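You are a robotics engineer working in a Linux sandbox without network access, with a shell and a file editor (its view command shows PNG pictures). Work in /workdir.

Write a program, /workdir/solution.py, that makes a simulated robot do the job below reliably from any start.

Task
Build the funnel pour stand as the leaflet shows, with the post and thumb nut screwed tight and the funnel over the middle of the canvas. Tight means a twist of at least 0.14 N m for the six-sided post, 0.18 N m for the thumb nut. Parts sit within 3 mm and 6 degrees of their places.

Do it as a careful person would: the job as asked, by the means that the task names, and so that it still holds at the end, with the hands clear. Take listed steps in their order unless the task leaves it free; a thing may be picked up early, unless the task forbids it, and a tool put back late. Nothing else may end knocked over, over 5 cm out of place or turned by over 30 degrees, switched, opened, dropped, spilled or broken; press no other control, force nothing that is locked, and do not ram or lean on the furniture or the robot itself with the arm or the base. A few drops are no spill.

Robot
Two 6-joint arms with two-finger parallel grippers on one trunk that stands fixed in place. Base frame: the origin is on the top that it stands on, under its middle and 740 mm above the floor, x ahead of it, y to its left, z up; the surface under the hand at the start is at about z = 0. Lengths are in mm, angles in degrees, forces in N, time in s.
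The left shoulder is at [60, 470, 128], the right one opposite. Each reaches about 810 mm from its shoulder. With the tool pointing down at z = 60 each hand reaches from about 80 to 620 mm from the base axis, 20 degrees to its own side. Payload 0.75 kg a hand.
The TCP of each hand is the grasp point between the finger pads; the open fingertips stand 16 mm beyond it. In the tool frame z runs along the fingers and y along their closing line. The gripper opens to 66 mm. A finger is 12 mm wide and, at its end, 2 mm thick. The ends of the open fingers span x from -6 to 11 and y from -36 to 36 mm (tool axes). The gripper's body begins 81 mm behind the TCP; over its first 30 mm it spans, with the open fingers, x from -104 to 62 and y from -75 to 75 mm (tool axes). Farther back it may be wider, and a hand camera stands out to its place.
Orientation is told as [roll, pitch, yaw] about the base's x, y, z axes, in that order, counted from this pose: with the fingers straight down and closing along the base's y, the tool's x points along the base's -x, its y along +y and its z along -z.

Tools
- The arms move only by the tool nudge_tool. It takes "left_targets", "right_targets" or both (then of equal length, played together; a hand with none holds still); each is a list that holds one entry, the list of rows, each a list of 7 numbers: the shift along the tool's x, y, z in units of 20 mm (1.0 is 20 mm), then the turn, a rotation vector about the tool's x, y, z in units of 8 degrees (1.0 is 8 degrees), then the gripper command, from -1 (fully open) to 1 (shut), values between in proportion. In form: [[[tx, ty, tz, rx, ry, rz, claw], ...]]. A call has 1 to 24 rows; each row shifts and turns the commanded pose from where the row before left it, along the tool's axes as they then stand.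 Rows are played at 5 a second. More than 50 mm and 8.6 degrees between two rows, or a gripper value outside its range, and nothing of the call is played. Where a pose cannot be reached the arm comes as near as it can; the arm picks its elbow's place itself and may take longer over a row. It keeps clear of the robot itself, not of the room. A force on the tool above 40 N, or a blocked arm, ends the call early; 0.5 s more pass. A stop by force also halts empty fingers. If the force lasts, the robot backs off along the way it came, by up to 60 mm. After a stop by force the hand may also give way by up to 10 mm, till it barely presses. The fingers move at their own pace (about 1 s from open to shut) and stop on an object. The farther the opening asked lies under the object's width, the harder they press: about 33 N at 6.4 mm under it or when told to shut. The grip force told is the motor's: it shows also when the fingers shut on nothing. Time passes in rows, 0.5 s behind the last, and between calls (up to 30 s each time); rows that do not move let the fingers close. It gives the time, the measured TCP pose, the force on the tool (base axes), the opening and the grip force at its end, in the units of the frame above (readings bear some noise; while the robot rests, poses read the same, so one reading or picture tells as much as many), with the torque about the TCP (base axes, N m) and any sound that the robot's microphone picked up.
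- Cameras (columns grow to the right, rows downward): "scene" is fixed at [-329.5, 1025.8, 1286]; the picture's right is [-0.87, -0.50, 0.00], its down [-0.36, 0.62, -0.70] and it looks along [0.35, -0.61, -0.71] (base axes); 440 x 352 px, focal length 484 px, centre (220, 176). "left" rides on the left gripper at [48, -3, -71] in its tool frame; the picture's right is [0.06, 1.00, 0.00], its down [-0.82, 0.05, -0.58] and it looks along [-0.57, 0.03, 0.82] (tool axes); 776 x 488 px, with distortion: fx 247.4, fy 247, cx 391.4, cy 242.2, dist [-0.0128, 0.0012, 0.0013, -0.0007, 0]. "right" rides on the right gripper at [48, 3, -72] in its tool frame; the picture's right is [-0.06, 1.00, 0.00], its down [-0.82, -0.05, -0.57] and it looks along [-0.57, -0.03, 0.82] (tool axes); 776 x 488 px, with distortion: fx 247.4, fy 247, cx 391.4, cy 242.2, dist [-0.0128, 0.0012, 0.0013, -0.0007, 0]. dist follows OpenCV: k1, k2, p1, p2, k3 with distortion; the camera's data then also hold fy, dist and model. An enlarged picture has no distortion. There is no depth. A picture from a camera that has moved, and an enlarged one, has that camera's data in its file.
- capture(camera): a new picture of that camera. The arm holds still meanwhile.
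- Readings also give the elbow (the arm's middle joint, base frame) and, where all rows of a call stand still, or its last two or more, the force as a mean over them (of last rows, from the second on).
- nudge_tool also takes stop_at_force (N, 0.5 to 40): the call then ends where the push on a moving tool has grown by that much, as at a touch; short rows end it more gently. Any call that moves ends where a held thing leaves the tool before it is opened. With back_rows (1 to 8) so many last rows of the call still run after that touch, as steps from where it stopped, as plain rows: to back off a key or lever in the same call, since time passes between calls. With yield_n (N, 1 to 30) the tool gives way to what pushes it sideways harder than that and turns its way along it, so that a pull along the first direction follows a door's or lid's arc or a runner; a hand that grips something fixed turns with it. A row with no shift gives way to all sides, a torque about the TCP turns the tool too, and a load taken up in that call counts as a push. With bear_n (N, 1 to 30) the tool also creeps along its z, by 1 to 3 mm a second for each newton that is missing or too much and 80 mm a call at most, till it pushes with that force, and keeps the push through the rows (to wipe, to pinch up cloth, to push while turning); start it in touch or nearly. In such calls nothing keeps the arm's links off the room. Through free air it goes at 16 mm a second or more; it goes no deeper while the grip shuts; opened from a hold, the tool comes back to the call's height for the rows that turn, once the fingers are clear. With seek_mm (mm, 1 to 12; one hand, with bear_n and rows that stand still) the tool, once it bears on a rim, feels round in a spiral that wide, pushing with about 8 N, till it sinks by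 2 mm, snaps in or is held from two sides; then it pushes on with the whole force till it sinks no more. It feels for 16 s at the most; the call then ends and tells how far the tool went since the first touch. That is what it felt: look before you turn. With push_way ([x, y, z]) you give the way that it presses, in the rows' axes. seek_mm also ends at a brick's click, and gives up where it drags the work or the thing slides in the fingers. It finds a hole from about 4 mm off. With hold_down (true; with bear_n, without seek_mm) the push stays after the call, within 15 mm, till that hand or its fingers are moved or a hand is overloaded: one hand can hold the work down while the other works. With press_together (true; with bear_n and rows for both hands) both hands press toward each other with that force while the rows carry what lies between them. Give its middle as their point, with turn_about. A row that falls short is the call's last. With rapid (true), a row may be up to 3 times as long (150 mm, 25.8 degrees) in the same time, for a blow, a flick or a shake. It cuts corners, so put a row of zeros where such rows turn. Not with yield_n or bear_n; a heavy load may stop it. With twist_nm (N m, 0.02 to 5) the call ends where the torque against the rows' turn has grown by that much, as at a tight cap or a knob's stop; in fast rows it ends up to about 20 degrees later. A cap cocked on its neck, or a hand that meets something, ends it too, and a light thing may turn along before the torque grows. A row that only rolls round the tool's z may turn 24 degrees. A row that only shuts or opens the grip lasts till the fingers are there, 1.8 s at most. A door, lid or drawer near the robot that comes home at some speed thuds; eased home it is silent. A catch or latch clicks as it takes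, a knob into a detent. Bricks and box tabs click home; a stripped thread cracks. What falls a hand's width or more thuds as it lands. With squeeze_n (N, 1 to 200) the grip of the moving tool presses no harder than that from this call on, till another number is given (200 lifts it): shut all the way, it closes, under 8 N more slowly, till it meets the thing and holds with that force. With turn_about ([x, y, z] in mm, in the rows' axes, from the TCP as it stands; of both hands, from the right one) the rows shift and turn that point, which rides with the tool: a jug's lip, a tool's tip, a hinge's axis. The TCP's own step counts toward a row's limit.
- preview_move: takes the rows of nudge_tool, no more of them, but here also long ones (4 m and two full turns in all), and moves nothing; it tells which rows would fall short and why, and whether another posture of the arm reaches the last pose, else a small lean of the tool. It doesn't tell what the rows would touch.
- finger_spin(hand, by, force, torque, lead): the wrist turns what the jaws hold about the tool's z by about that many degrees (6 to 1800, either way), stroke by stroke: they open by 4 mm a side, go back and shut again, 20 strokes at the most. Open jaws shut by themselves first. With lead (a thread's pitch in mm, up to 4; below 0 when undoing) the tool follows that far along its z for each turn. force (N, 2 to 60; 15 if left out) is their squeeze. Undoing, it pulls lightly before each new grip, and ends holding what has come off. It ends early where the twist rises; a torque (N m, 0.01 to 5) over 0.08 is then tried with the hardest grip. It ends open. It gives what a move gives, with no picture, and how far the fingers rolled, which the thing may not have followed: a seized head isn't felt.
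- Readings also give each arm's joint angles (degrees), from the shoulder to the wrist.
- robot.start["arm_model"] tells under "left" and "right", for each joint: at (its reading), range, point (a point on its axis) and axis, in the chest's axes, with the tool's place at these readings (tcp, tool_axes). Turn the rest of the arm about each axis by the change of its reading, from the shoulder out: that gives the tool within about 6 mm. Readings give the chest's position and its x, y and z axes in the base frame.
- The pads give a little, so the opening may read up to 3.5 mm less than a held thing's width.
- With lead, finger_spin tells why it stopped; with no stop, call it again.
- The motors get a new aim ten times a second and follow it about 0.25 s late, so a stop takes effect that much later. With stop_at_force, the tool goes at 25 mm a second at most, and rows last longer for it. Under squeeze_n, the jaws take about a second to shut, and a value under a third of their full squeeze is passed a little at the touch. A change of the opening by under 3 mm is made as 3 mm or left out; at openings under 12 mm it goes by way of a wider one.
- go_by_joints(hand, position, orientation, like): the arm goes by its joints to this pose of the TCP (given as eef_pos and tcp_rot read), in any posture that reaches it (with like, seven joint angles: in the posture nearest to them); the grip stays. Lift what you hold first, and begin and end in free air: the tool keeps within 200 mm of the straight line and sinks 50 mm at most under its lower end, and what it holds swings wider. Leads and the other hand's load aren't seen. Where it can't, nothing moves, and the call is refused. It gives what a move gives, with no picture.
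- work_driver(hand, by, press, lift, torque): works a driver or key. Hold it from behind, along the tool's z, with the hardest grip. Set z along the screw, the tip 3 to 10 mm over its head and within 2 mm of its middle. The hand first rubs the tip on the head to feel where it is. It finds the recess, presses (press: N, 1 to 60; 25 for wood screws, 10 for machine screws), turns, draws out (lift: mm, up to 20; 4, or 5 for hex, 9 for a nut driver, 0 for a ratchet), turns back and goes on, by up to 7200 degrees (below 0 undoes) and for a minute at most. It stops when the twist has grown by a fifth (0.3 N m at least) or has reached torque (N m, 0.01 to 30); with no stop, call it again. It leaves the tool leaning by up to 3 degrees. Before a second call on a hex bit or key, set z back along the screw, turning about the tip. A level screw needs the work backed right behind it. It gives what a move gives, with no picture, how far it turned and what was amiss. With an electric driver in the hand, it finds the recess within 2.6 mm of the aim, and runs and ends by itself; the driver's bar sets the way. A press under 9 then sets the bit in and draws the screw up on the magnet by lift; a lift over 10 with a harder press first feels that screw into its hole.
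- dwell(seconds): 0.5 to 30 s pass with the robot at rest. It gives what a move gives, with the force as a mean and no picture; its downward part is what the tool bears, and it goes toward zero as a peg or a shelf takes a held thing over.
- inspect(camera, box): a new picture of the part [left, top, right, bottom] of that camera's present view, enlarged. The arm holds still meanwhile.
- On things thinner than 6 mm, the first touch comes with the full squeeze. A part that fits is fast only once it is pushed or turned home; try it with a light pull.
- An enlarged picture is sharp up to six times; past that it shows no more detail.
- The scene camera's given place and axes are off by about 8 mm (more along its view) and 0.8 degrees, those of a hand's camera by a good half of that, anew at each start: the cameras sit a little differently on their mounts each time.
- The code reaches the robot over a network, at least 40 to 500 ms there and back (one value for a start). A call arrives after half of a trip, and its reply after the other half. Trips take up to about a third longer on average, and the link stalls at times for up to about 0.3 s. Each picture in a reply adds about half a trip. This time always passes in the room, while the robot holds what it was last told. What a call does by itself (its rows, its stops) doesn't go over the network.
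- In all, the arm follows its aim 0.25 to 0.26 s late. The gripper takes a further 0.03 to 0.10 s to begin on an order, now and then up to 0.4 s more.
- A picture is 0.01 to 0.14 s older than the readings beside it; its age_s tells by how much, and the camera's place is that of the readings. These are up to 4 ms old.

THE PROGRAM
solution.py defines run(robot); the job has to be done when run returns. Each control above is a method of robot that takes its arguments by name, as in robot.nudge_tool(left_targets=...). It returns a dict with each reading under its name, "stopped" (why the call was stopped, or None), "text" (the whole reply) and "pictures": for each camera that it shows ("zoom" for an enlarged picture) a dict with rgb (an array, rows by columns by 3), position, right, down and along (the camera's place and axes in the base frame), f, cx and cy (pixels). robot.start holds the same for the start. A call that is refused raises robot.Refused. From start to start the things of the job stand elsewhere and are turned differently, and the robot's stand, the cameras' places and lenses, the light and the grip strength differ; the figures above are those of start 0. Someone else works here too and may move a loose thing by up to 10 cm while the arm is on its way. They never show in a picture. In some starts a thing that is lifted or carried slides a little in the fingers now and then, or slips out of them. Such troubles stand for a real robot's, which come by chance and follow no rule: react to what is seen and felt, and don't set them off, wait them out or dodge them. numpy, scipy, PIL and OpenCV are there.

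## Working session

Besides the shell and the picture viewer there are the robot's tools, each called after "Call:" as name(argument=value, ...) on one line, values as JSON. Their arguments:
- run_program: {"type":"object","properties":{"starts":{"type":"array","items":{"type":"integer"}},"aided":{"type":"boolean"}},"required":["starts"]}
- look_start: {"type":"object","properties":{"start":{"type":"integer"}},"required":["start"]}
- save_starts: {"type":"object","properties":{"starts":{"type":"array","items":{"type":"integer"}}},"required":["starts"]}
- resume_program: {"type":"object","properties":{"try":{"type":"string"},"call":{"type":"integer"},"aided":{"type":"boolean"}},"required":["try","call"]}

Start 0 reads:
t: 0.0
left_eef_pos: [327.2, 132.6, 266.5]
left_tcp_rot: [0.7, 0.5, -0.2]
left_contact_force: [0.7, 0.0, 0.1]
left_wrist_torque: [0.03, 0.04, 0.01]
left_finger_gap: 66.0
left_grasp_force: 0.0
left_joint angles: [51.7, 16.2, 0.0, 60.9, -0.1, 103.7, 51.4]
left_elbow: [147.0, 358.9, 399.1]
right_eef_pos: [313.7, -160.8, 241.9]
right_tcp_rot: [-0.5, 0.6, 0.3]
right_contact_force: [0.0, 1.1, -0.2]
right_wrist_torque: [-0.06, 0.04, 0.01]
right_finger_gap: 66.0
right_grasp_force: 0.0
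right_joint angles: [50.5, 8.6, 0.0, 76.5, 0.2, 95.8, 50.2]
right_elbow: [125.9, -390.1, 416.1]
chest position: [0.2, 0.1, 128.1]
chest axes: [[1.0, 0.0004, 0.0], [-0.0004, 1.0, 0.0], [0.0, 0.0, 1.0]]
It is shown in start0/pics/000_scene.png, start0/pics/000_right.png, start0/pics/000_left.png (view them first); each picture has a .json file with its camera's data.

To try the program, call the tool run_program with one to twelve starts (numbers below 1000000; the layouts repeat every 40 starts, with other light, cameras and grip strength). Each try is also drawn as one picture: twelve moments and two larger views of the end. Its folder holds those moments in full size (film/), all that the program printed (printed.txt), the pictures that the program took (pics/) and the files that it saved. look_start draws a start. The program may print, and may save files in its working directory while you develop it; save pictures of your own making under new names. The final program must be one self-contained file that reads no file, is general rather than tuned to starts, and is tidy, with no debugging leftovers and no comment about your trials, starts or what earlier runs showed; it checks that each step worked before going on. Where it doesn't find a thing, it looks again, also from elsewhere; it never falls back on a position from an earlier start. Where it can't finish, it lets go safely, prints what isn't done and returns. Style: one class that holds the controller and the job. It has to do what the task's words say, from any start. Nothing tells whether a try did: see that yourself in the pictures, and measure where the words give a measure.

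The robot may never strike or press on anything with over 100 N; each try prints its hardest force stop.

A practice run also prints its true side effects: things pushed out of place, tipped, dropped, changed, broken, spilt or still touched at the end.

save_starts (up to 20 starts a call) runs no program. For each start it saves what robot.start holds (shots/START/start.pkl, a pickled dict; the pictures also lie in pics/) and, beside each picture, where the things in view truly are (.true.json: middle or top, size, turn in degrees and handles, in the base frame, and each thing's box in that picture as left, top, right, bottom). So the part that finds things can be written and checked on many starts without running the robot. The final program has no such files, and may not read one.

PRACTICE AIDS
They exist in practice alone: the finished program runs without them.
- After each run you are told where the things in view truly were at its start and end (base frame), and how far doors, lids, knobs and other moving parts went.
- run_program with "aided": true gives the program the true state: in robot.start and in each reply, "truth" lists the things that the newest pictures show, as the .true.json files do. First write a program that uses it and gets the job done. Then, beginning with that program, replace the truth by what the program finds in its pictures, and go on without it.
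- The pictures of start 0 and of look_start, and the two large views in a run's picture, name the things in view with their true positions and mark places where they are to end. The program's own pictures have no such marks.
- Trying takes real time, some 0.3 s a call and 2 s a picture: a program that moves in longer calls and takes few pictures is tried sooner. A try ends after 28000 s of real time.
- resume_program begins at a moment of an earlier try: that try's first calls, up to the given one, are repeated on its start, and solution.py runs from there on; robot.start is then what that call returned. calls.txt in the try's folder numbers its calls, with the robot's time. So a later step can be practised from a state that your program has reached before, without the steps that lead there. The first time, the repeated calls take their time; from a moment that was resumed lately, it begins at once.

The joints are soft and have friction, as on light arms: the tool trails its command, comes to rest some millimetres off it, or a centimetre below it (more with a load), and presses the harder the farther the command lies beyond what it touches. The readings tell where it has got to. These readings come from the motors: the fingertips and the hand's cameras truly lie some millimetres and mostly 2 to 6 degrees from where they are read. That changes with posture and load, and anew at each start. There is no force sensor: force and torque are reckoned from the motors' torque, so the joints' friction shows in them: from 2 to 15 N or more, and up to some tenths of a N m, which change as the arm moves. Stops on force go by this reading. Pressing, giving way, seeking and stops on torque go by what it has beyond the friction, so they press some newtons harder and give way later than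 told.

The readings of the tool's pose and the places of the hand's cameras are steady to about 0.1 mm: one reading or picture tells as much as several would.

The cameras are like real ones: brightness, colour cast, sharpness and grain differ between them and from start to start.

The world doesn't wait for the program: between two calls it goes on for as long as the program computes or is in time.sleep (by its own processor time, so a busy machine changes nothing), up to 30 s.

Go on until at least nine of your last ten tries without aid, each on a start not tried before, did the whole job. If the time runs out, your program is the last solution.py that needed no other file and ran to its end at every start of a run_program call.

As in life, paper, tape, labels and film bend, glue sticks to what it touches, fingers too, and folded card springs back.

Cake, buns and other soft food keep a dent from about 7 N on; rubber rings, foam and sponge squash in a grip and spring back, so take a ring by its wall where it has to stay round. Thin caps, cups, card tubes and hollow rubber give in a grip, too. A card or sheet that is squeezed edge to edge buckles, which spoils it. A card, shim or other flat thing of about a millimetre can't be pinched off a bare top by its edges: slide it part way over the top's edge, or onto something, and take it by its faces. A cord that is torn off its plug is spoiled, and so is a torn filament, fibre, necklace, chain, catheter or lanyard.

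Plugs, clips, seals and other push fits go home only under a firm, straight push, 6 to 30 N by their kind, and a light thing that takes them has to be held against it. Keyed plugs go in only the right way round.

```bash
cd /workdir; ls -laR . | head -50; cat start0/pics/*.json; nproc; free -g; python3 -c "import cv2, scipy, numpy; print(cv2.__version__, scipy.__version__, numpy.__version__)"; python3 --version
```

```text
.:
total 16
drwxr-xr-x  4 agent agent 4096 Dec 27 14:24 .
drwxr-xr-x 22 root  root  4096 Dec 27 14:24 ..
drwxr-xr-x  2 agent agent 4096 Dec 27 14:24 pics
drwxr-xr-x  3 agent agent 4096 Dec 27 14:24 start0

./pics:
total 8
drwxr-xr-x 2 agent agent 4096 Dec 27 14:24 .
drwxr-xr-x 4 agent agent 4096 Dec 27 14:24 ..

./start0:
total 12
drwxr-xr-x 3 agent agent 4096 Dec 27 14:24 .
drwxr-xr-x 4 agent agent 4096 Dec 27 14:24 ..
drwxr-xr-x 2 agent agent 4096 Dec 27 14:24 pics

./start0/pics:
total 1312
drwxr-xr-x 2 agent agent   4096 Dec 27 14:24 .
drwxr-xr-x 3 agent agent   4096 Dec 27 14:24 ..
-rw-r--r-- 1 agent agent    274 Jan  1  1970 000_left.json
-rw-r--r-- 1 agent agent 484913 Jan  1  1970 000_left.png
-rw-r--r-- 1 agent agent    277 Jan  1  1970 000_right.json
-rw-r--r-- 1 agent agent 590351 Jan  1  1970 000_right.png
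-rw-r--r-- 1 agent agent    198 Jan  1  1970 000_scene.json
-rw-r--r-- 1 agent agent 240327 Jan  1  1970 000_scene.png
{"position": [280.2, 130.0, 337.8], "right": [-0.0573, 0.9983, 0.0126], "down": [0.8216, 0.0401, 0.5687], "along": [0.5671, 0.0429, -0.8225], "f": 247.4, "cx": 391.4, "cy": 242.2, "fy": 247.0, "dist": [-0.0128, 0.0012, 0.0013, -0.0007, 0], "model": "radial", "age_s": 0.091}{"position": [266.0, -158.7, 315.8], "right": [0.0522, 0.9986, -0.0098], "down": [0.8232, -0.0374, 0.5665], "along": [0.5652, -0.0376, -0.8241], "f": 247.4, "cx": 391.4, "cy": 242.2, "fy": 247.0, "dist": [-0.0128, 0.0012, 0.0013, -0.0007, 0], "model": "radial", "age_s": 0.098}{"position": [-329.5, 1025.8, 1286.0], "right": [-0.8656, -0.5008, 0.0], "down": [-0.3581, 0.6189, -0.6991], "along": [0.3501, -0.6051, -0.715], "f": 483.6, "cx": 220.0, "cy": 176.0, "age_s": 0.105}2
               total        used        free      shared  buff/cache   available
Mem:               3           0           3           0           0           3
Swap:              0           0           0
4.12.0 1.16.1 2.3.5
Python 3.13.15
```

View /workdir/start0/pics/000_scene.png

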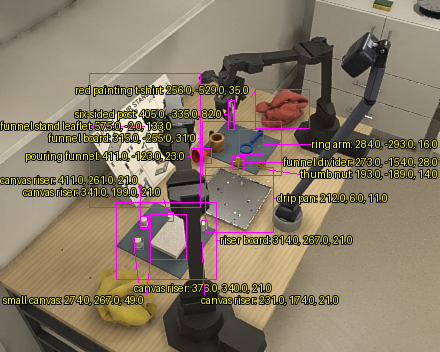

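View /workdir/start0/pics/000_right.png

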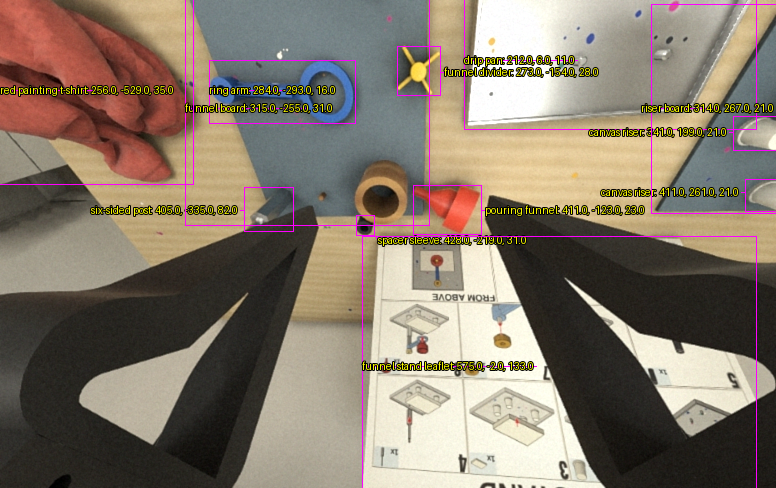

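View /workdir/start0/pics/000_left.png

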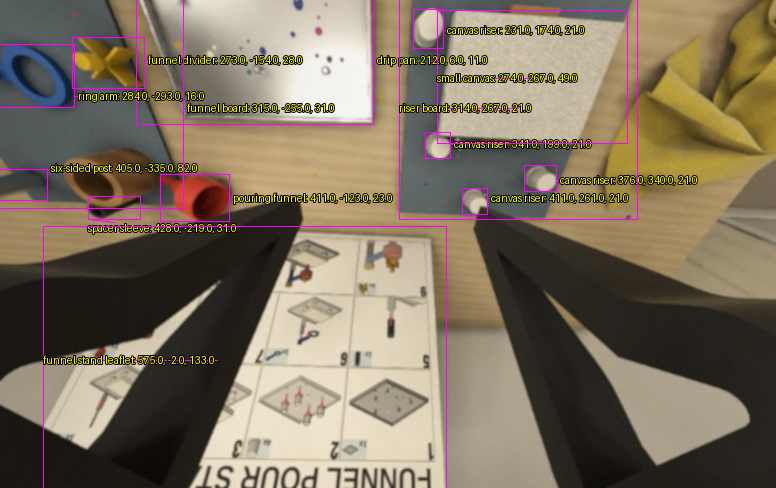

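Call:
save_starts(starts=[0,1,2,3,4,5,6,7,8,9,10,11,12,13,14,15,16,17,18,19])

```text
shots/0: start.pkl, pics/000_scene.true.json, pics/000_right.true.json, pics/000_left.true.json
shots/1: start.pkl, pics/000_scene.true.json, pics/000_right.true.json, pics/000_left.true.json
shots/2: start.pkl, pics/000_scene.true.json, pics/000_right.true.json, pics/000_left.true.json
shots/3: start.pkl, pics/000_scene.true.json, pics/000_right.true.json, pics/000_left.true.json
shots/4: start.pkl, pics/000_scene.true.json, pics/000_right.true.json, pics/000_left.true.json
shots/5: start.pkl, pics/000_scene.true.json, pics/000_right.true.json, pics/000_left.true.json
shots/6: start.pkl, pics/000_scene.true.json, pics/000_right.true.json, pics/000_left.true.json
shots/7: start.pkl, pics/000_scene.true.json, pics/000_right.true.json, pics/000_left.true.json
shots/8: start.pkl, pics/000_scene.true.json, pics/000_right.true.json, pics/000_left.true.json
shots/9: start.pkl, pics/000_scene.true.json, pics/000_right.true.json, pics/000_left.true.json
shots/10: start.pkl, pics/000_scene.true.json, pics/000_right.true.json, pics/000_left.true.json
shots/11: start.pkl, pics/000_scene.true.json, pics/000_right.true.json, pics/000_left.true.json
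shots/12: start.pkl, pics/000_scene.true.json, pics/000_right.true.json, pics/000_left.true.json
shots/13: start.pkl, pics/000_scene.true.json, pics/000_right.true.json, pics/000_left.true.json
shots/14: start.pkl, pics/000_scene.true.json, pics/000_right.true.json, pics/000_left.true.json
shots/15: start.pkl, pics/000_scene.true.json, pics/000_right.true.json, pics/000_left.true.json
shots/16: start.pkl, pics/000_scene.true.json, pics/000_right.true.json, pics/000_left.true.json
shots/17: start.pkl, pics/000_scene.true.json, pics/000_right.true.json, pics/000_left.true.json
shots/18: start.pkl, pics/000_scene.true.json, pics/000_right.true.json, pics/000_left.true.json
shots/19: start.pkl, pics/000_scene.true.json, pics/000_right.true.json, pics/000_left.true.json
```

```bash
cd /workdir; ls -R shots/0; cat shots/0/pics/000_scene.true.json; echo; python3 -c "
import pickle
s=pickle.load(open('shots/0/start.pkl','rb'))
for k,v in s.items():
    if k=='pictures':
        for c,p in v.items(): print(c,{a:(b.shape if a=='rgb' else b) for a,b in p.items()})
    else: print(k,':',v)
"
```

```text
shots/0:
pics
start.pkl

shots/0/pics:
000_left.json
000_left.png
000_left.true.json
000_right.json
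000_right.png
000_right.true.json
000_scene.json
000_scene.png
000_scene.true.json
{"time_s": 0.0, "things": [{"name": "drip pan", "centre": [212.0, 6.0, 11.0], "size": [220.0, 220.0, 22.0], "yaw": -179.0, "tilt": 0, "foot_top_z": [0.0, 22.0], "box": [205, 167, 273, 232]}, {"name": "canvas riser", "centre": [376.0, 340.0, 21.0], "size": [28.0, 28.0, 30.0], "yaw": 59.0, "tilt": 0, "foot_top_z": [6.0, 36.0], "box": [134, 237, 143, 249]}, {"name": "canvas riser", "centre": [341.0, 199.0, 21.0], "size": [28.0, 28.0, 30.0], "yaw": -122.0, "tilt": 0, "foot_top_z": [6.0, 36.0], "box": [167, 212, 173, 221]}, {"name": "canvas riser", "centre": [411.0, 261.0, 21.0], "size": [28.0, 28.0, 30.0], "yaw": -42.0, "tilt": 0, "foot_top_z": [6.0, 36.0], "box": [140, 216, 148, 228]}, {"name": "canvas riser", "centre": [231.0, 174.0, 21.0], "size": [28.0, 28.0, 30.0], "yaw": -126.0, "tilt": 0, "foot_top_z": [6.0, 36.0], "box": [201, 220, 207, 231]}, {"name": "small canvas", "centre": [274.0, 267.0, 49.0], "size": [150.0, 100.0, 16.0], "yaw": -90.0, "tilt": 0, "foot_top_z": [41.0, 57.0], "box": [150, 214, 186, 259]}, {"name": "spacer sleeve", "centre": [428.0, -219.0, 31.0], "size": [20.0, 20.0, 50.0], "yaw": 15.0, "tilt": 0, "foot_top_z": [6.0, 56.0]}, {"name": "ring arm", "centre": [284.0, -293.0, 16.0], "size": [56.0, 145.0, 20.0], "yaw": 175.0, "tilt": 0, "foot_top_z": [6.0, 26.0], "box": [239, 129, 263, 154]}, {"name": "pouring funnel", "centre": [411.0, -123.0, 23.0], "size": [56.0, 56.0, 74.0], "yaw": -41.0, "tilt": 72, "foot_top_z": [-26.0, 71.0], "box": [191, 148, 211, 163]}, {"name": "funnel divider", "centre": [273.0, -154.0, 28.0], "size": [47.0, 47.0, 43.0], "yaw": -146.0, "tilt": 0, "foot_top_z": [6.0, 49.0], "box": [232, 156, 244, 169]}, {"name": "six-sided post", "centre": [405.0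, -335.0, 82.0], "size": [24.0, 24.0, 151.0], "yaw": 90.0, "tilt": 0, "foot_top_z": [6.0, 157.0], "box": [228, 100, 234, 129]}, {"name": "thumb nut", "centre": [193.0, -189.0, 14.0], "size": [30.0, 30.0, 15.0], "yaw": -64.0, "tilt": 0, "foot_top_z": [6.0, 21.0], "box": [257, 161, 265, 169]}, {"name": "funnel board", "centre": [315.0, -255.0, 31.0], "size": [220.0, 250.0, 62.0], "yaw": -90.0, "tilt": 0, "foot_top_z": [0.0, 62.0], "box": [202, 121, 281, 175]}, {"name": "riser board", "centre": [314.0, 267.0, 21.0], "size": [220.0, 250.0, 41.0], "yaw": -90.0, "tilt": 0, "foot_top_z": [0.0, 41.0], "box": [116, 202, 216, 279]}, {"name": "funnel stand leaflet", "centre": [575.0, -2.0, 133.0], "size": [420.0, 193.0, 265.0], "yaw": -91.0, "tilt": 0, "foot_top_z": [0.0, 265.0], "box": [89, 73, 200, 207]}, {"name": "red painting t-shirt", "centre": [256.0, -529.0, 35.0], "corners": [[171.0, -580.0, 59.0], [254.0, -626.0, 31.0], [379.0, -511.0, 5.0], [286.0, -414.0, 3.0]], "top_z": 103.0, "own_corners": [[197.0, -553.0, 1.0], [247.0, -506.0, 1.0], [362.0, -539.0, 1.0], [281.0, -568.0, 1.0]], "lies_open": 0.17, "neck": [272.0, -550.0, 77.0], "box": [255, 89, 309, 128]}]}
stopped : None
text : t: 0.0
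left_eef_pos: [327.2, 132.6, 266.5]
left_tcp_rot: [0.7, 0.5, -0.2]
left_contact_force: [0.7, 0.0, 0.1]
left_wrist_torque: [0.03, 0.04, 0.01]
left_finger_gap: 66.0
left_grasp_force: 0.0
left_joint angles: [51.7, 16.2, 0.0, 60.9, -0.1, 103.7, 51.4]
left_elbow: [147.0, 358.9, 399.1]
right_eef_pos: [313.7, -160.8, 241.9]
right_tcp_rot: [-0.5, 0.6, 0.3]
right_contact_force: [0.0, 1.1, -0.2]
right_wrist_torque: [-0.06, 0.04, 0.01]
right_finger_gap: 66.0
right_grasp_force: 0.0
right_joint angles: [50.5, 8.6, 0.0, 76.5, 0.2, 95.8, 50.2]
right_elbow: [125.9, -390.1, 416.1]
chest position: [0.2, 0.1, 128.1]
chest axes: [[1.0, 0.0004, 0.0], [-0.0004, 1.0, 0.0], [0.0, 0.0, 1.0]]
t : 0.0
left_eef_pos : [327.2, 132.6, 266.5]
left_tcp_rot : [0.7, 0.5, -0.2]
left_contact_force : [0.7, 0.0, 0.1]
left_wrist_torque : [0.03, 0.04, 0.01]
left_finger_gap : 66.0
left_grasp_force : 0.0
left_joint angles : [51.7, 16.2, 0.0, 60.9, -0.1, 103.7, 51.4]
left_elbow : [147.0, 358.9, 399.1]
right_eef_pos : [313.7, -160.8, 241.9]
right_tcp_rot : [-0.5, 0.6, 0.3]
right_contact_force : [0.0, 1.1, -0.2]
right_wrist_torque : [-0.06, 0.04, 0.01]
right_finger_gap : 66.0
right_grasp_force : 0.0
right_joint angles : [50.5, 8.6, 0.0, 76.5, 0.2, 95.8, 50.2]
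right_elbow : [125.9, -390.1, 416.1]
chest position : [0.2, 0.1, 128.1]
chest axes : [[1.0, 0.0004, 0.0], [-0.0004, 1.0, 0.0], [0.0, 0.0, 1.0]]
scene {'position': array([-329.5, 1025.8, 1286. ]), 'right': array([-0.8656, -0.5008,  0.    ]), 'down': array([-0.3581,  0.6189, -0.6991]), 'along': array([ 0.3501, -0.6051, -0.715 ]), 'f': 483.6, 'cx': 220.0, 'cy': 176.0, 'age_s': 0.105, 'rgb': (352, 440, 3)}
right {'position': array([ 266. , -158.7,  315.8]), 'right': array([ 0.0522,  0.9986, -0.0098]), 'down': array([ 0.8232, -0.0374,  0.5665]), 'along': array([ 0.5652, -0.0376, -0.8241]), 'f': 247.4, 'cx': 391.4, 'cy': 242.2, 'fy': 247.0, 'dist': array([-0.0128,  0.0012,  0.0013, -0.0007,  0.    ]), 'model': 'radial', 'age_s': 0.098, 'rgb': (488, 776, 3)}
left {'position': array([280.2, 130. , 337.8]), 'right': array([-0.0573,  0.9983,  0.0126]), 'down': array([0.8216, 0.0401, 0.5687]), 'along': array([ 0.5671,  0.0429, -0.8225]), 'f': 247.4, 'cx': 391.4, 'cy': 242.2, 'fy': 247.0, 'dist': array([-0.0128,  0.0012,  0.0013, -0.0007,  0.    ]), 'model': 'radial', 'age_s': 0.091, 'rgb': (488, 776, 3)}
arm_model : {'left': {'at': [51.66, 16.25, 0.0, 60.93, -0.05, 103.69, 51.36], 'range': [[-175.0, 175.0], [-104.0, 70.0], [0.0, 0.0], [2.0, 178.0], [-175.0, 175.0], [-105.0, 126.0], [-175.0, 175.0]], 'point': [[60.0, 470.0, -48.0], [60.0, 470.0, 0.0], [60.0, 470.0, 0.0], [147.5, 359.3, 271.4], [268.5, 206.4, 315.8], [329.0, 129.9, 338.0], [328.1, 131.2, 233.3]], 'axis': [[0.0, 0.0, -1.0], [0.7843, 0.6203, 0.0], [0.0, 0.0, 0.0], [0.7843, 0.6203, 0.0], [-0.6048, 0.7648, -0.222], [0.7842, 0.6205, 0.0009], [0.0087, -0.0124, 0.9999]], 'slides': [False, False, False, False, False, False, False], 'tcp': [327.3, 132.4, 138.3], 'tool_axes': [[-1.0, 0.0042, 0.0079], [0.0043, 0.9999, 0.0124],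 [-0.0079, 0.0124, -0.9999]]}, 'right': {'at': [50.53, 8.61, 0.0, 76.45, 0.18, 95.76, 50.18], 'range': [[-175.0, 175.0], [-104.0, 70.0], [0.0, 0.0], [2.0, 178.0], [-175.0, 175.0], [-105.0, 126.0], [-175.0, 175.0]], 'point': [[60.0, -470.0, -48.0], [60.0, -470.0, 0.0], [60.0, -470.0, 0.0], [126.0, -389.9, 287.7], [252.6, -236.1, 305.0], [315.9, -159.1, 313.6], [314.7, -160.1, 208.8]], 'axis': [[0.0, 0.0, 1.0], [-0.772, 0.6356, 0.0], [0.0, 0.0, 0.0], [-0.772, 0.6356, 0.0], [0.6333, 0.7691, 0.0861], [-0.7722, 0.6354, 0.0031], [-0.0114, -0.009, -0.9999]], 'slides': [False, False, False, False, False, False, False], 'tcp': [313.7, -160.9, 113.9], 'tool_axes': [[-0.9999, -0.0057, 0.0107], [-0.0058, 0.9999, -0.009], [-0.0106, -0.009, -0.9999]]}}
```

```bash
cd /workdir; python3 -c "
import json,glob
for s in range(20):
    d={}
    for c in ['scene','left','right']:
        t=json.load(open(f'shots/{s}/pics/000_{c}.true.json'))
        for x in t['things']:
            d[(x['name'],tuple(x.get('centre',[])))]=x
    print('==',s)
    for k in sorted(d):
        x=d[k]
        print('  ',x['name'],x.get('centre'),x.get('size'),x.get('yaw'),x.get('tilt'),x.get('foot_top_z'), [kk for kk in x if kk not in ('name','centre','size','yaw','tilt','foot_top_z','box')] )
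" | head -150
```

```text
== 0
   canvas riser [231.0, 174.0, 21.0] [28.0, 28.0, 30.0] -126.0 0 [6.0, 36.0] []
   canvas riser [341.0, 199.0, 21.0] [28.0, 28.0, 30.0] -122.0 0 [6.0, 36.0] []
   canvas riser [376.0, 340.0, 21.0] [28.0, 28.0, 30.0] 59.0 0 [6.0, 36.0] []
   canvas riser [411.0, 261.0, 21.0] [28.0, 28.0, 30.0] -42.0 0 [6.0, 36.0] []
   drip pan [212.0, 6.0, 11.0] [220.0, 220.0, 22.0] -179.0 0 [0.0, 22.0] []
   funnel board [315.0, -255.0, 31.0] [220.0, 250.0, 62.0] -90.0 0 [0.0, 62.0] []
   funnel divider [273.0, -154.0, 28.0] [47.0, 47.0, 43.0] -146.0 0 [6.0, 49.0] []
   funnel stand leaflet [575.0, -2.0, 133.0] [420.0, 193.0, 265.0] -91.0 0 [0.0, 265.0] []
   pouring funnel [411.0, -123.0, 23.0] [56.0, 56.0, 74.0] -41.0 72 [-26.0, 71.0] []
   red painting t-shirt [256.0, -529.0, 35.0] None None None None ['corners', 'top_z', 'own_corners', 'lies_open', 'neck']
   ring arm [284.0, -293.0, 16.0] [56.0, 145.0, 20.0] 175.0 0 [6.0, 26.0] []
   riser board [314.0, 267.0, 21.0] [220.0, 250.0, 41.0] -90.0 0 [0.0, 41.0] []
   six-sided post [405.0, -335.0, 82.0] [24.0, 24.0, 151.0] 90.0 0 [6.0, 157.0] []
   small canvas [274.0, 267.0, 49.0] [150.0, 100.0, 16.0] -90.0 0 [41.0, 57.0] []
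   spacer sleeve [428.0, -219.0, 31.0] [20.0, 20.0, 50.0] 15.0 0 [6.0, 56.0] []
   thumb nut [193.0, -189.0, 14.0] [30.0, 30.0, 15.0] -64.0 0 [6.0, 21.0] []
== 1
   canvas riser [259.0, 136.0, 12.0] [28.0, 28.0, 30.0] -10.0 94 [-7.0, 32.0] []
   canvas riser [320.0, 158.0, 19.0] [28.0, 28.0, 30.0] 10.0 24 [-1.0, 40.0] []
   canvas riser [411.0, 187.0, 21.0] [28.0, 28.0, 30.0] 75.0 0 [6.0, 36.0] []
   canvas riser [461.0, 334.0, 21.0] [28.0, 28.0, 30.0] -79.0 0 [6.0, 36.0] []
   drip pan [355.0, 10.0, 11.0] [220.0, 220.0, 22.0] -90.0 0 [0.0, 22.0] []
   funnel board [365.0, -255.0, 31.0] [220.0, 250.0, 62.0] -90.0 0 [0.0, 62.0] []
   funnel divider [379.0, -182.0, 28.0] [47.0, 47.0, 43.0] 137.0 0 [6.0, 49.0] []
   funnel stand leaflet [648.0, 54.0, 133.0] [420.0, 193.0, 265.0] -90.0 0 [0.0, 265.0] []
   pouring funnel [484.0, -233.0, 43.0] [56.0, 56.0, 74.0] -1.0 0 [6.0, 80.0] []
   red painting t-shirt [306.0, -529.0, 35.0] None None None None ['corners', 'top_z', 'own_corners', 'lies_open', 'neck']
   ring arm [335.0, -300.0, 16.0] [56.0, 145.0, 20.0] -90.0 0 [6.0, 26.0] []
   riser board [365.0, 275.0, 21.0] [220.0, 250.0, 41.0] -90.0 0 [0.0, 41.0] []
   six-sided post [455.0, -335.0, 82.0] [24.0, 24.0, 151.0] 90.0 0 [6.0, 157.0] []
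   small canvas [325.0, 275.0, 49.0] [150.0, 100.0, 16.0] -90.0 0 [41.0, 57.0] []
   spacer sleeve [458.0, -123.0, 17.0] [20.0, 20.0, 50.0] -40.0 69 [-4.0, 38.0] []
   thumb nut [242.0, -204.0, 14.0] [30.0, 30.0, 15.0] 103.0 0 [6.0, 21.0] []
== 2
   canvas riser [233.0, 168.0, 21.0] [28.0, 28.0, 30.0] -152.0 0 [6.0, 36.0] []
   canvas riser [331.0, 141.0, 12.0] [28.0, 28.0, 30.0] 0.0 94 [-7.0, 32.0] []
   canvas riser [342.0, 226.0, 21.0] [28.0, 28.0, 30.0] 100.0 0 [6.0, 36.0] []
   canvas riser [392.0, 276.0, 21.0] [28.0, 28.0, 30.0] 80.0 0 [6.0, 36.0] []
   drip pan [305.0, 10.0, 11.0] [220.0, 220.0, 22.0] -90.0 0 [0.0, 22.0] []
   funnel board [315.0, -255.0, 31.0] [220.0, 250.0, 62.0] -90.0 0 [0.0, 62.0] []
   funnel divider [330.0, -164.0, 28.0] [47.0, 47.0, 43.0] -59.0 0 [6.0, 49.0] []
   funnel stand leaflet [588.0, 4.0, 133.0] [420.0, 193.0, 265.0] -88.0 0 [0.0, 265.0] []
   pouring funnel [431.0, -154.0, 43.0] [56.0, 56.0, 74.0] -74.0 0 [6.0, 80.0] []
   red painting t-shirt [256.0, -529.0, 35.0] None None None None ['corners', 'top_z', 'own_corners', 'lies_open', 'neck']
   ring arm [285.0, -300.0, 16.0] [56.0, 145.0, 20.0] -90.0 0 [6.0, 26.0] []
   riser board [315.0, 275.0, 21.0] [220.0, 250.0, 41.0] -90.0 0 [0.0, 41.0] []
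   six-sided post [405.0, -335.0, 82.0] [24.0, 24.0, 151.0] 90.0 0 [6.0, 157.0] []
   small canvas [275.0, 275.0, 49.0] [150.0, 100.0, 16.0] -90.0 0 [41.0, 57.0] []
   spacer sleeve [435.0, -288.0, 31.0] [20.0, 20.0, 50.0] -30.0 0 [6.0, 56.0] []
   thumb nut [211.0, -240.0, 14.0] [30.0, 30.0, 15.0] 13.0 0 [6.0, 21.0] []
== 3
   canvas riser [269.0, 182.0, 21.0] [28.0, 28.0, 30.0] -5.0 0 [6.0, 36.0] []
   canvas riser [372.0, 223.0, 21.0] [28.0, 28.0, 30.0] 61.0 0 [6.0, 36.0] []
   canvas riser [402.0, 168.0, 21.0] [28.0, 28.0, 30.0] 78.0 0 [6.0, 36.0] []
   canvas riser [412.0, 331.0, 21.0] [28.0, 28.0, 30.0] 8.0 0 [6.0, 36.0] []
   drip pan [335.0, 10.0, 11.0] [220.0, 220.0, 22.0] -94.0 0 [0.0, 22.0] []
   funnel board [315.0, -255.0, 31.0] [220.0, 250.0, 62.0] -90.0 0 [0.0, 62.0] []
   funnel divider [348.0, -258.0, 28.0] [47.0, 47.0, 43.0] -75.0 0 [6.0, 49.0] []
   funnel stand leaflet [592.0, 25.0, 133.0] [420.0, 193.0, 265.0] -91.0 0 [0.0, 265.0] []
   pouring funnel [446.0, -153.0, 23.0] [56.0, 56.0, 74.0] -58.0 72 [-19.0, 65.0] []
   red painting t-shirt [256.0, -529.0, 35.0] None None None None ['corners', 'top_z', 'own_corners', 'lies_open', 'neck']
   ring arm [305.0, -343.0, 16.0] [56.0, 145.0, 20.0] -83.0 0 [6.0, 26.0] []
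   riser board [342.0, 275.0, 21.0] [220.0, 250.0, 41.0] -92.0 0 [0.0, 41.0] []
   six-sided post [405.0, -335.0, 82.0] [24.0, 24.0, 151.0] 90.0 0 [6.0, 157.0] []
   small canvas [302.0, 276.0, 49.0] [150.0, 100.0, 16.0] -92.0 0 [41.0, 57.0] []
   spacer sleeve [352.0, -173.0, 31.0] [20.0, 20.0, 50.0] 50.0 0 [6.0, 56.0] []
   thumb nut [154.0, -287.0, 8.0] [30.0, 30.0, 15.0] 111.0 0 [0.0, 15.0] []
== 4
   canvas riser [323.0, 184.0, 21.0] [28.0, 28.0, 30.0] 70.0 0 [6.0, 36.0] []
   canvas riser [374.0, 191.0, 21.0] [28.0, 28.0, 30.0] 4.0 0 [6.0, 36.0] []
   canvas riser [396.0, 319.0, 21.0] [28.0, 28.0, 30.0] 32.0 0 [6.0, 36.0] []
   canvas riser [397.0, 390.0, 21.0] [28.0, 28.0, 30.0] 83.0 0 [6.0, 36.0] []
   drip pan [276.0, 8.0, 11.0] [220.0, 220.0, 22.0] 89.0 0 [0.0, 22.0] []
   funnel board [322.0, -257.0, 31.0] [220.0, 250.0, 62.0] -94.0 0 [0.0, 62.0] []
   funnel divider [265.0, -180.0, 28.0] [47.0, 47.0, 43.0] 106.0 0 [6.0, 49.0] []
   funnel stand leaflet [579.0, -11.0, 133.0] [420.0, 193.0, 265.0] -90.0 0 [0.0, 265.0] []
   pouring funnel [408.0, -261.0, 43.0] [56.0, 56.0, 74.0] 83.0 0 [6.0, 80.0] []
   red painting t-shirt [256.0, -529.0, 35.0] None None None None ['corners', 'top_z', 'own_corners', 'lies_open', 'neck']
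   ring arm [288.0, -300.0, 16.0] [56.0, 145.0, 20.0] -94.0 0 [6.0, 26.0] []
   riser board [312.0, 292.0, 21.0] [220.0, 250.0, 41.0] -93.0 0 [0.0, 41.0] []
   six-sided post [406.0, -344.0, 82.0] [24.0, 24.0, 151.0] 86.0 0 [6.0, 157.0] []
   small canvas [272.0, 294.0, 49.0] [150.0, 100.0, 16.0] -93.0 0 [41.0, 57.0] []
   spacer sleeve [349.0, -360.0, 31.0] [20.0, 20.0, 50.0] -133.0 0 [6.0, 56.0] []
   thumb nut [138.0, -211.0, 8.0] [30.0, 30.0, 15.0] 143.0 0 [0.0, 15.0] []
== 5
   canvas riser [254.0, 182.0, 21.0] [28.0, 28.0, 30.0] 3.0 0 [6.0, 36.0] []
   canvas riser [357.0, 139.0, 21.0] [28.0, 28.0, 30.0] -81.0 0 [6.0, 36.0] []
   canvas riser [421.0, 195.0, 21.0] [28.0, 28.0, 30.0] -67.0 0 [6.0, 36.0] []
   canvas riser [449.0, 292.0, 21.0] [28.0, 28.0, 30.0] 105.0 0 [6.0, 36.0] []
   drip pan [334.0, -39.0, 11.0] [220.0, 220.0, 22.0] 100.0 0 [0.0, 22.0] []
   funnel board [365.0, -305.0, 31.0] [220.0, 250.0, 62.0] -90.0 0 [0.0, 62.0] []
   funnel divider [306.0, -216.0, 28.0] [47.0, 47.0, 43.0] -34.0 0 [6.0, 49.0] []
   funnel stand leaflet [648.0, -9.0, 133.0] [420.0, 193.0, 265.0] -91.0 0 [0.0, 265.0] []
   pouring funnel [440.0, -245.0, 49.0] [56.0, 56.0, 74.0] 90.0 0 [12.0, 86.0] []
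   red painting t-shirt [306.0, -579.0, 35.0] None None None None ['corners', 'top_z', 'own_corners', 'lies_open', 'neck']
   ring arm [336.0, -347.0, 16.0] [56.0, 145.0, 20.0] -65.0 0 [6.0, 26.0] []
   riser board [376.0, 231.0, 21.0] [220.0, 250.0, 41.0] -97.0 0 [0.0, 41.0] []
   six-sided post [455.0, -385.0, 82.0] [24.0, 24.0, 151.0] 90.0 0 [6.0, 157.0] []
   small canvas [336.0, 237.0, 49.0] [150.0, 100.0, 16.0] -97.0 0 [41.0, 57.0] []
   spacer sleeve [441.0, -316.0, 31.0] [20.0, 20.0, 50.0] -35.0 0 [6.0, 56.0] []
   thumb nut [224.0, -231.0, 8.0] [30.0, 30.0, 15.0] 49.0 0 [0.0, 15.0] []
== 6
   canvas riser [247.0, 129.0, 21.0] [28.0, 28.0, 30.0] 42.0 0 [6.0, 36.0] []
   canvas riser [367.0, 121.0, 21.0] [28.0, 28.0, 30.0] -130.0 0 [6.0, 36.0] []
   canvas riser [439.0, 257.0, 21.0] [28.0, 28.0, 30.0] 7.0 0 [6.0, 36.0] []
   canvas riser [455.0, 344.0, 19.0] [28.0, 28.0, 30.0] -81.0 19 [-1.0, 38.0] []
   drip pan [374.0, -48.0, 11.0] [220.0, 220.0, 22.0] -84.0 0 [0.0, 22.0] []
   funnel board [365.0, -305.0, 31.0] [220.0, 250.0, 62.0] -90.0 0 [0.0, 62.0] []
   funnel divider [370.0, -219.0, 28.0] [47.0, 47.0, 43.0] -9.0 0 [6.0, 49.0] []
   funnel stand leaflet [635.0, -76.0, 133.0] [420.0, 193.0, 265.0] -88.0 0 [0.0, 265.0] []
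   pouring funnel [440.0, -245.0, 49.0] [56.0, 56.0, 74.0] 90.0 0 [12.0, 86.0] []
   ring arm [338.0, -353.0, 16.0] [56.0, 145.0, 20.0] 76.0 0 [6.0, 26.0] []
   riser board [365.0, 225.0, 21.0] [220.0, 250.0, 41.0] -90.0 0 [0.0, 41.0] []
   six-sided post [455.0, -385.0, 82.0] [24.0, 24.0, 151.0] 90.0 0 [6.0, 157.0] []
   small canvas [325.0, 225.0, 49.0] [150.0, 100.0, 16.0] -90.0 0 [41.0, 57.0] []
   spacer sleeve [515.0, -211.0, 9.0] [20.0, 20.0, 50.0] 91.0 90 [-4.0, 22.0] []
   thumb nut [193.0, -267.0, 8.0] [30.0, 30.0, 15.0] 7.0 0 [0.0, 15.0] []
   yellow towel [335.0, 486.0, 22.0] None None None None ['corners', 'top_z', 'own_corners', 'lies_open']
== 7
   canvas riser [263.0, 83.0, 21.0] [28.0, 28.0, 30.0] 102.0 0 [6.0, 36.0] []
   canvas riser [359.0, 129.0, 21.0] [28.0, 28.0, 30.0] 86.0 0 [6.0, 36.0] []
   canvas riser [378.0, 293.0, 19.0] [28.0, 28.0, 30.0] 14.0 21 [-1.0, 39.0] []
   canvas riser [381.0, 76.0, 21.0] [28.0, 28.0, 30.0] -110.0 0 [6.0, 36.0] []
   drip pan [336.0, -84.0, 11.0] [220.0, 220.0, 22.0] -95.0 0 [0.0, 22.0] []
   funnel board [315.0, -355.0, 31.0] [220.0, 250.0, 62.0] -90.0 0 [0.0, 62.0] []
   funnel stand leaflet [585.0, -90.0, 133.0] [420.0, 193.0, 265.0] -90.0 0 [0.0, 265.0] []
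   pouring funnel [451.0, -319.0, 22.0] [56.0, 56.0, 74.0] -154.0 73 [-21.0, 66.0] []
   red painting t-shirt [257.0, -629.0, 35.0] None None None None ['corners', 'top_z', 'own_corners', 'lies_open', 'neck']
   ring arm [313.0, -421.0, 16.0] [56.0, 145.0, 20.0] -153.0 0 [6.0, 26.0] []
   riser board [315.0, 175.0, 21.0] [220.0, 250.0, 41.0] -90.0 0 [0.0, 41.0] []
   six-sided post [405.0, -435.0, 82.0] [24.0, 24.0, 151.0] 90.0 0 [6.0, 157.0] []
   small canvas [275.0, 175.0, 49.0] [150.0, 100.0, 16.0] -90.0 0 [41.0, 57.0] []
   spacer sleeve [322.0, -299.0, 31.0] [20.0, 20.0, 50.0] 153.0 0 [6.0, 56.0] []
   thumb nut [142.0, -313.0, 8.0] [30.0, 30.0, 15.0] 80.0 0 [0.0, 15.0] []
   yellow towel [285.0, 436.0, 22.0] None None None None ['corners', 'top_z', 'own_corners', 'lies_open']
== 8
   canvas riser [338.0, 122.0, 21.0] [28.0, 28.0, 30.0] -16.0 0 [6.0, 36.0] []
   canvas riser [393.0, 315.0, 21.0] [28.0, 28.0, 30.0] 93.0 0 [6.0, 36.0] []
   canvas riser [396.0, 257.0, 21.0] [28.0, 28.0, 30.0] 93.0 0 [6.0, 36.0] []
   canvas riser [403.0, 164.0, 21.0] [28.0, 28.0, 30.0] 40.0 0 [6.0, 36.0] []
   drip pan [350.0, -27.0, 11.0] [220.0, 220.0, 22.0] 177.0 0 [0.0, 22.0] []
   funnel board [315.0, -305.0, 31.0] [220.0, 250.0, 62.0] -90.0 0 [0.0, 62.0] []
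   funnel divider [246.0, -220.0, 28.0] [47.0, 47.0, 43.0] -110.0 0 [6.0, 49.0] []
   funnel stand leaflet [595.0, -27.0, 133.0] [420.0, 193.0, 265.0] -89.0 0 [0.0, 265.0] []
   pouring funnel [332.0, -229.0, 43.0] [56.0, 56.0, 74.0] 169.0 0 [6.0, 80.0] []
   red painting t-shirt [256.0, -579.0, 35.0] None None None None ['corners', 'top_z', 'own_corners', 'lies_open', 'neck']
   ring arm [340.0, -384.0, 16.0] [56.0, 145.0, 20.0] -2.0 0 [6.0, 26.0] []
   riser board [308.0, 224.0, 21.0] [220.0, 250.0, 41.0] -87.0 0 [0.0, 41.0] []
   six-sided post [405.0, -385.0, 82.0] [24.0, 24.0, 151.0] 90.0 0 [6.0, 157.0] []Traceback (most recent call last):
  File "<string>", line 12, in <module>
    print('  ',x['name'],x.get('centre'),x.get('size'),x.get('yaw'),x.get('tilt'),x.get('foot_top_z'), [kk for kk in x if kk not in ('name','centre','size','yaw','tilt','foot_top_z','box')] )
    ~~~~~^^^^^^^^^^^^^^^^^^^^^^^^^^^^^^^^^^^^^^^^^^^^^^^^^^^^^^^^^^^^^^^^^^^^^^^^^^^^^^^^^^^^^^^^^^^^^^^^^^^^^^^^^^^^^^^^^^^^^^^^^^^^^^^^^^^^^^^^^^^^^^^^^^^^^^^^^^^^^^^^^^^^^^^^^^^^^^^^^^^^^^
BrokenPipeError: [Errno 32] Broken pipe
```

```bash
cd /workdir; python3 -c "
import cv2,numpy as np
ims=[cv2.imread(f'shots/{s}/pics/000_scene.png') for s in range(20)]
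rows=[np.hstack(ims[i:i+4]) for i in range(0,20,4)]
cv2.imwrite('pics/scenes.png',np.vstack(rows))
"
```

```text
(no output)
```

View /workdir/pics/scenes.png

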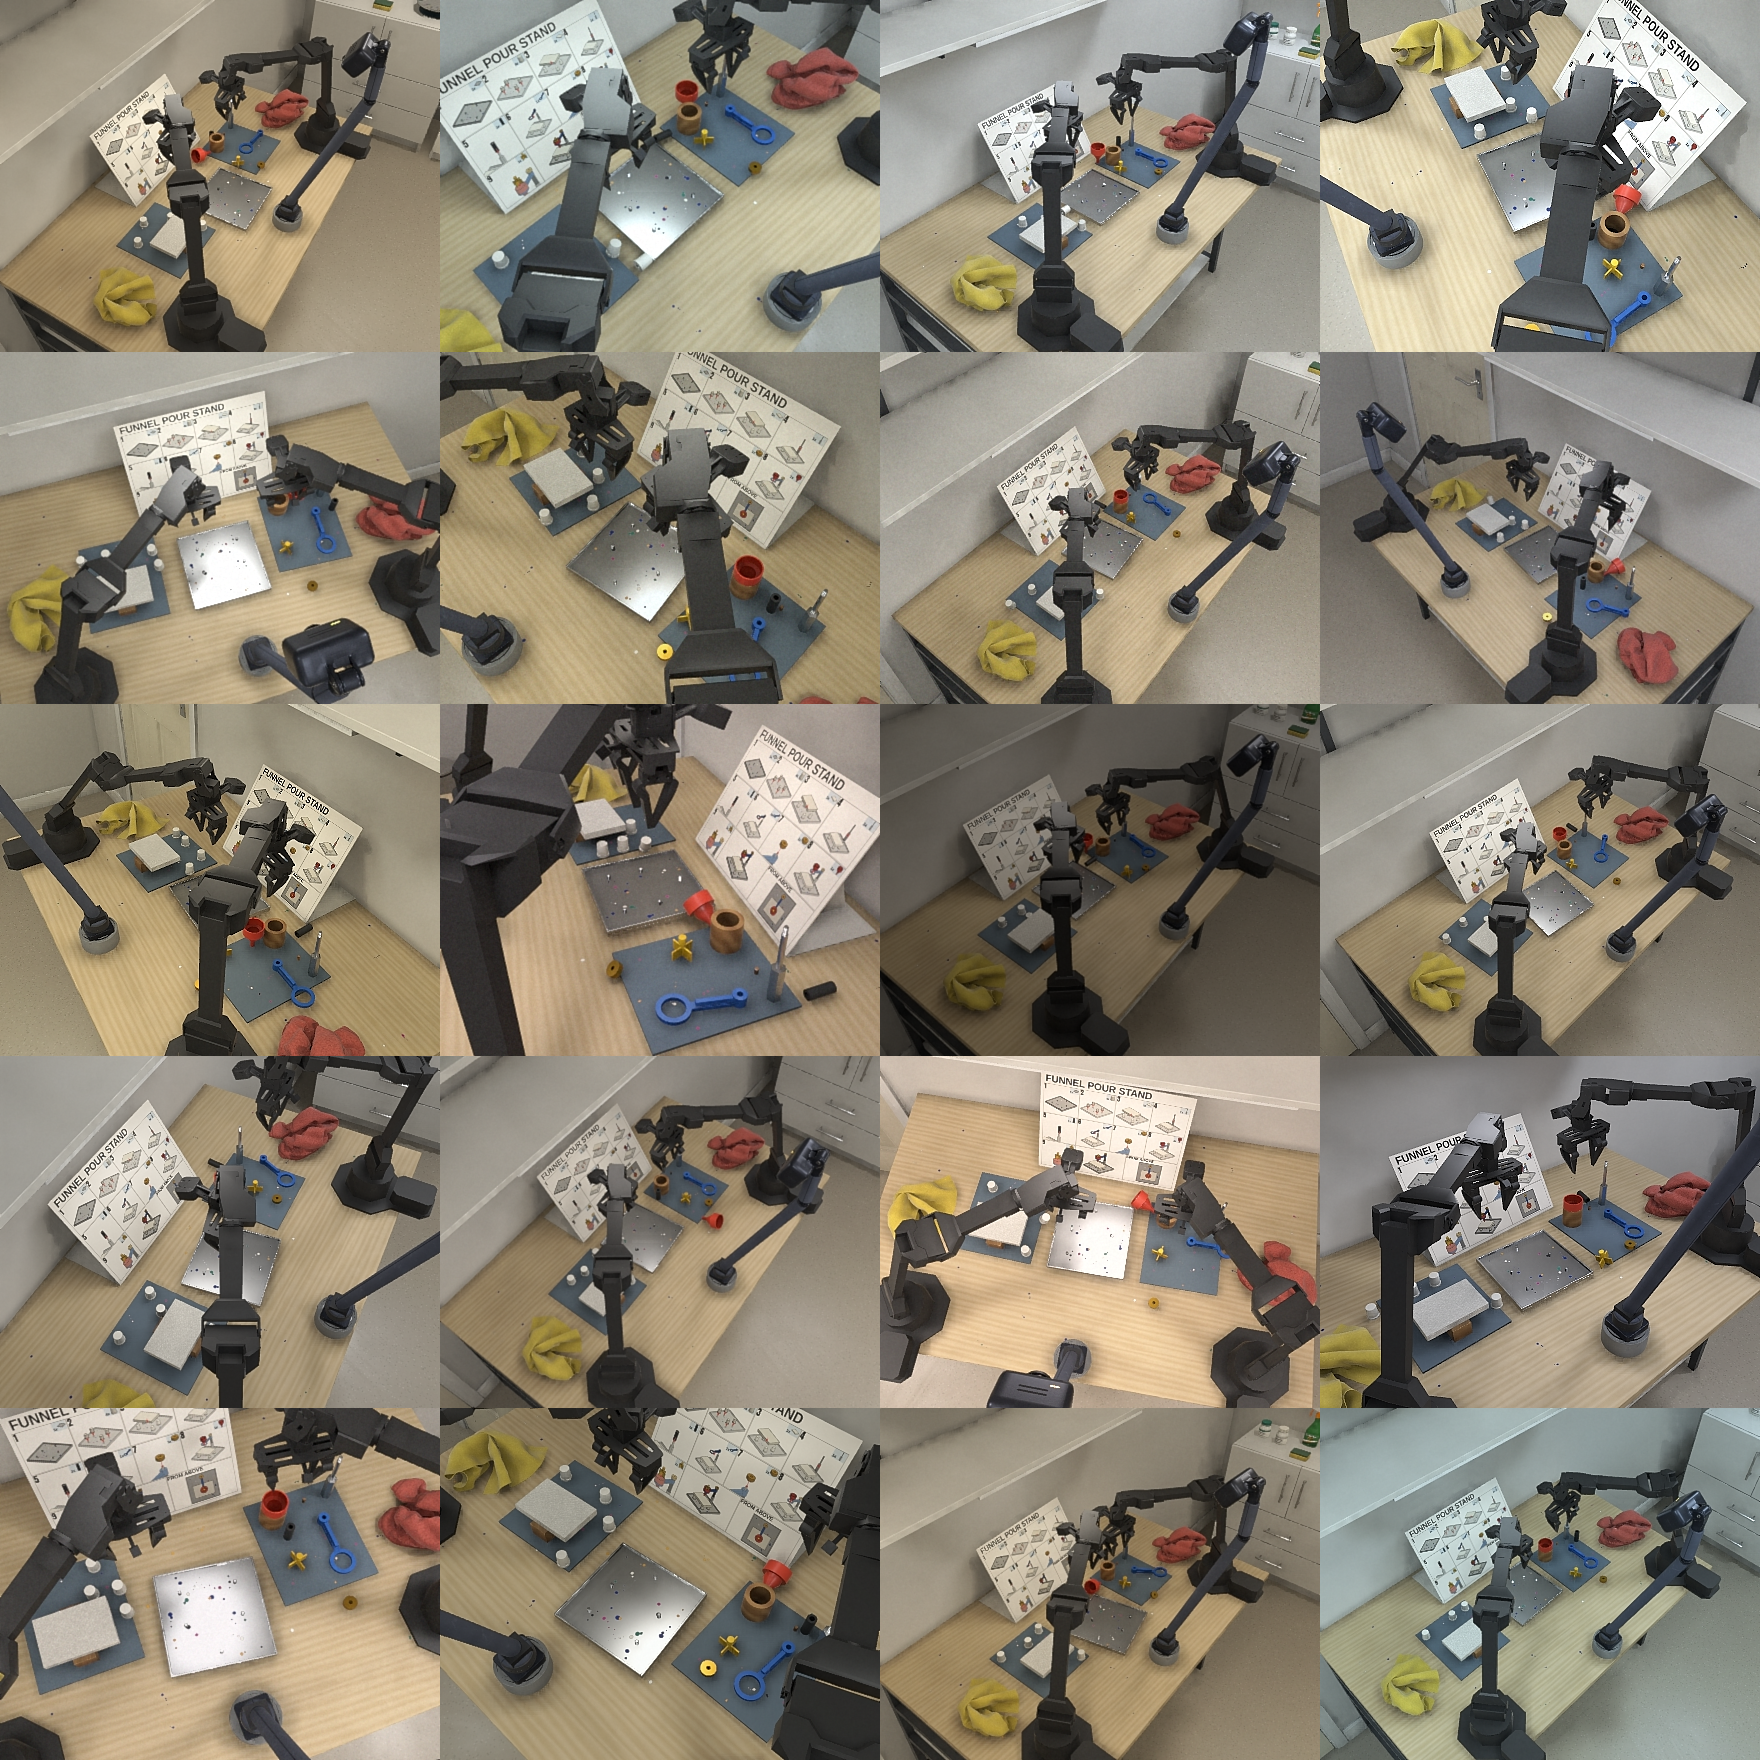

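Call:
save_starts(starts=[20,21,22,23,24,25,26,27,28,29,30,31,32,33,34,35,36,37,38,39])

```text
shots/20: start.pkl, pics/000_scene.true.json, pics/000_right.true.json, pics/000_left.true.json
shots/21: start.pkl, pics/000_scene.true.json, pics/000_right.true.json, pics/000_left.true.json
shots/22: start.pkl, pics/000_scene.true.json, pics/000_right.true.json, pics/000_left.true.json
shots/23: start.pkl, pics/000_scene.true.json, pics/000_right.true.json, pics/000_left.true.json
shots/24: start.pkl, pics/000_scene.true.json, pics/000_right.true.json, pics/000_left.true.json
shots/25: start.pkl, pics/000_scene.true.json, pics/000_right.true.json, pics/000_left.true.json
shots/26: start.pkl, pics/000_scene.true.json, pics/000_right.true.json, pics/000_left.true.json
shots/27: start.pkl, pics/000_scene.true.json, pics/000_right.true.json, pics/000_left.true.json
shots/28: start.pkl, pics/000_scene.true.json, pics/000_right.true.json, pics/000_left.true.json
shots/29: start.pkl, pics/000_scene.true.json, pics/000_right.true.json, pics/000_left.true.json
shots/30: start.pkl, pics/000_scene.true.json, pics/000_right.true.json, pics/000_left.true.json
shots/31: start.pkl, pics/000_scene.true.json, pics/000_right.true.json, pics/000_left.true.json
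shots/32: start.pkl, pics/000_scene.true.json, pics/000_right.true.json, pics/000_left.true.json
shots/33: start.pkl, pics/000_scene.true.json, pics/000_right.true.json, pics/000_left.true.json
shots/34: start.pkl, pics/000_scene.true.json, pics/000_right.true.json, pics/000_left.true.json
shots/35: start.pkl, pics/000_scene.true.json, pics/000_right.true.json, pics/000_left.true.json
shots/36: start.pkl, pics/000_scene.true.json, pics/000_right.true.json, pics/000_left.true.json
shots/37: start.pkl, pics/000_scene.true.json, pics/000_right.true.json, pics/000_left.true.json
shots/38: start.pkl, pics/000_scene.true.json, pics/000_right.true.json, pics/000_left.true.json
shots/39: start.pkl, pics/000_scene.true.json, pics/000_right.true.json, pics/000_left.true.json
```

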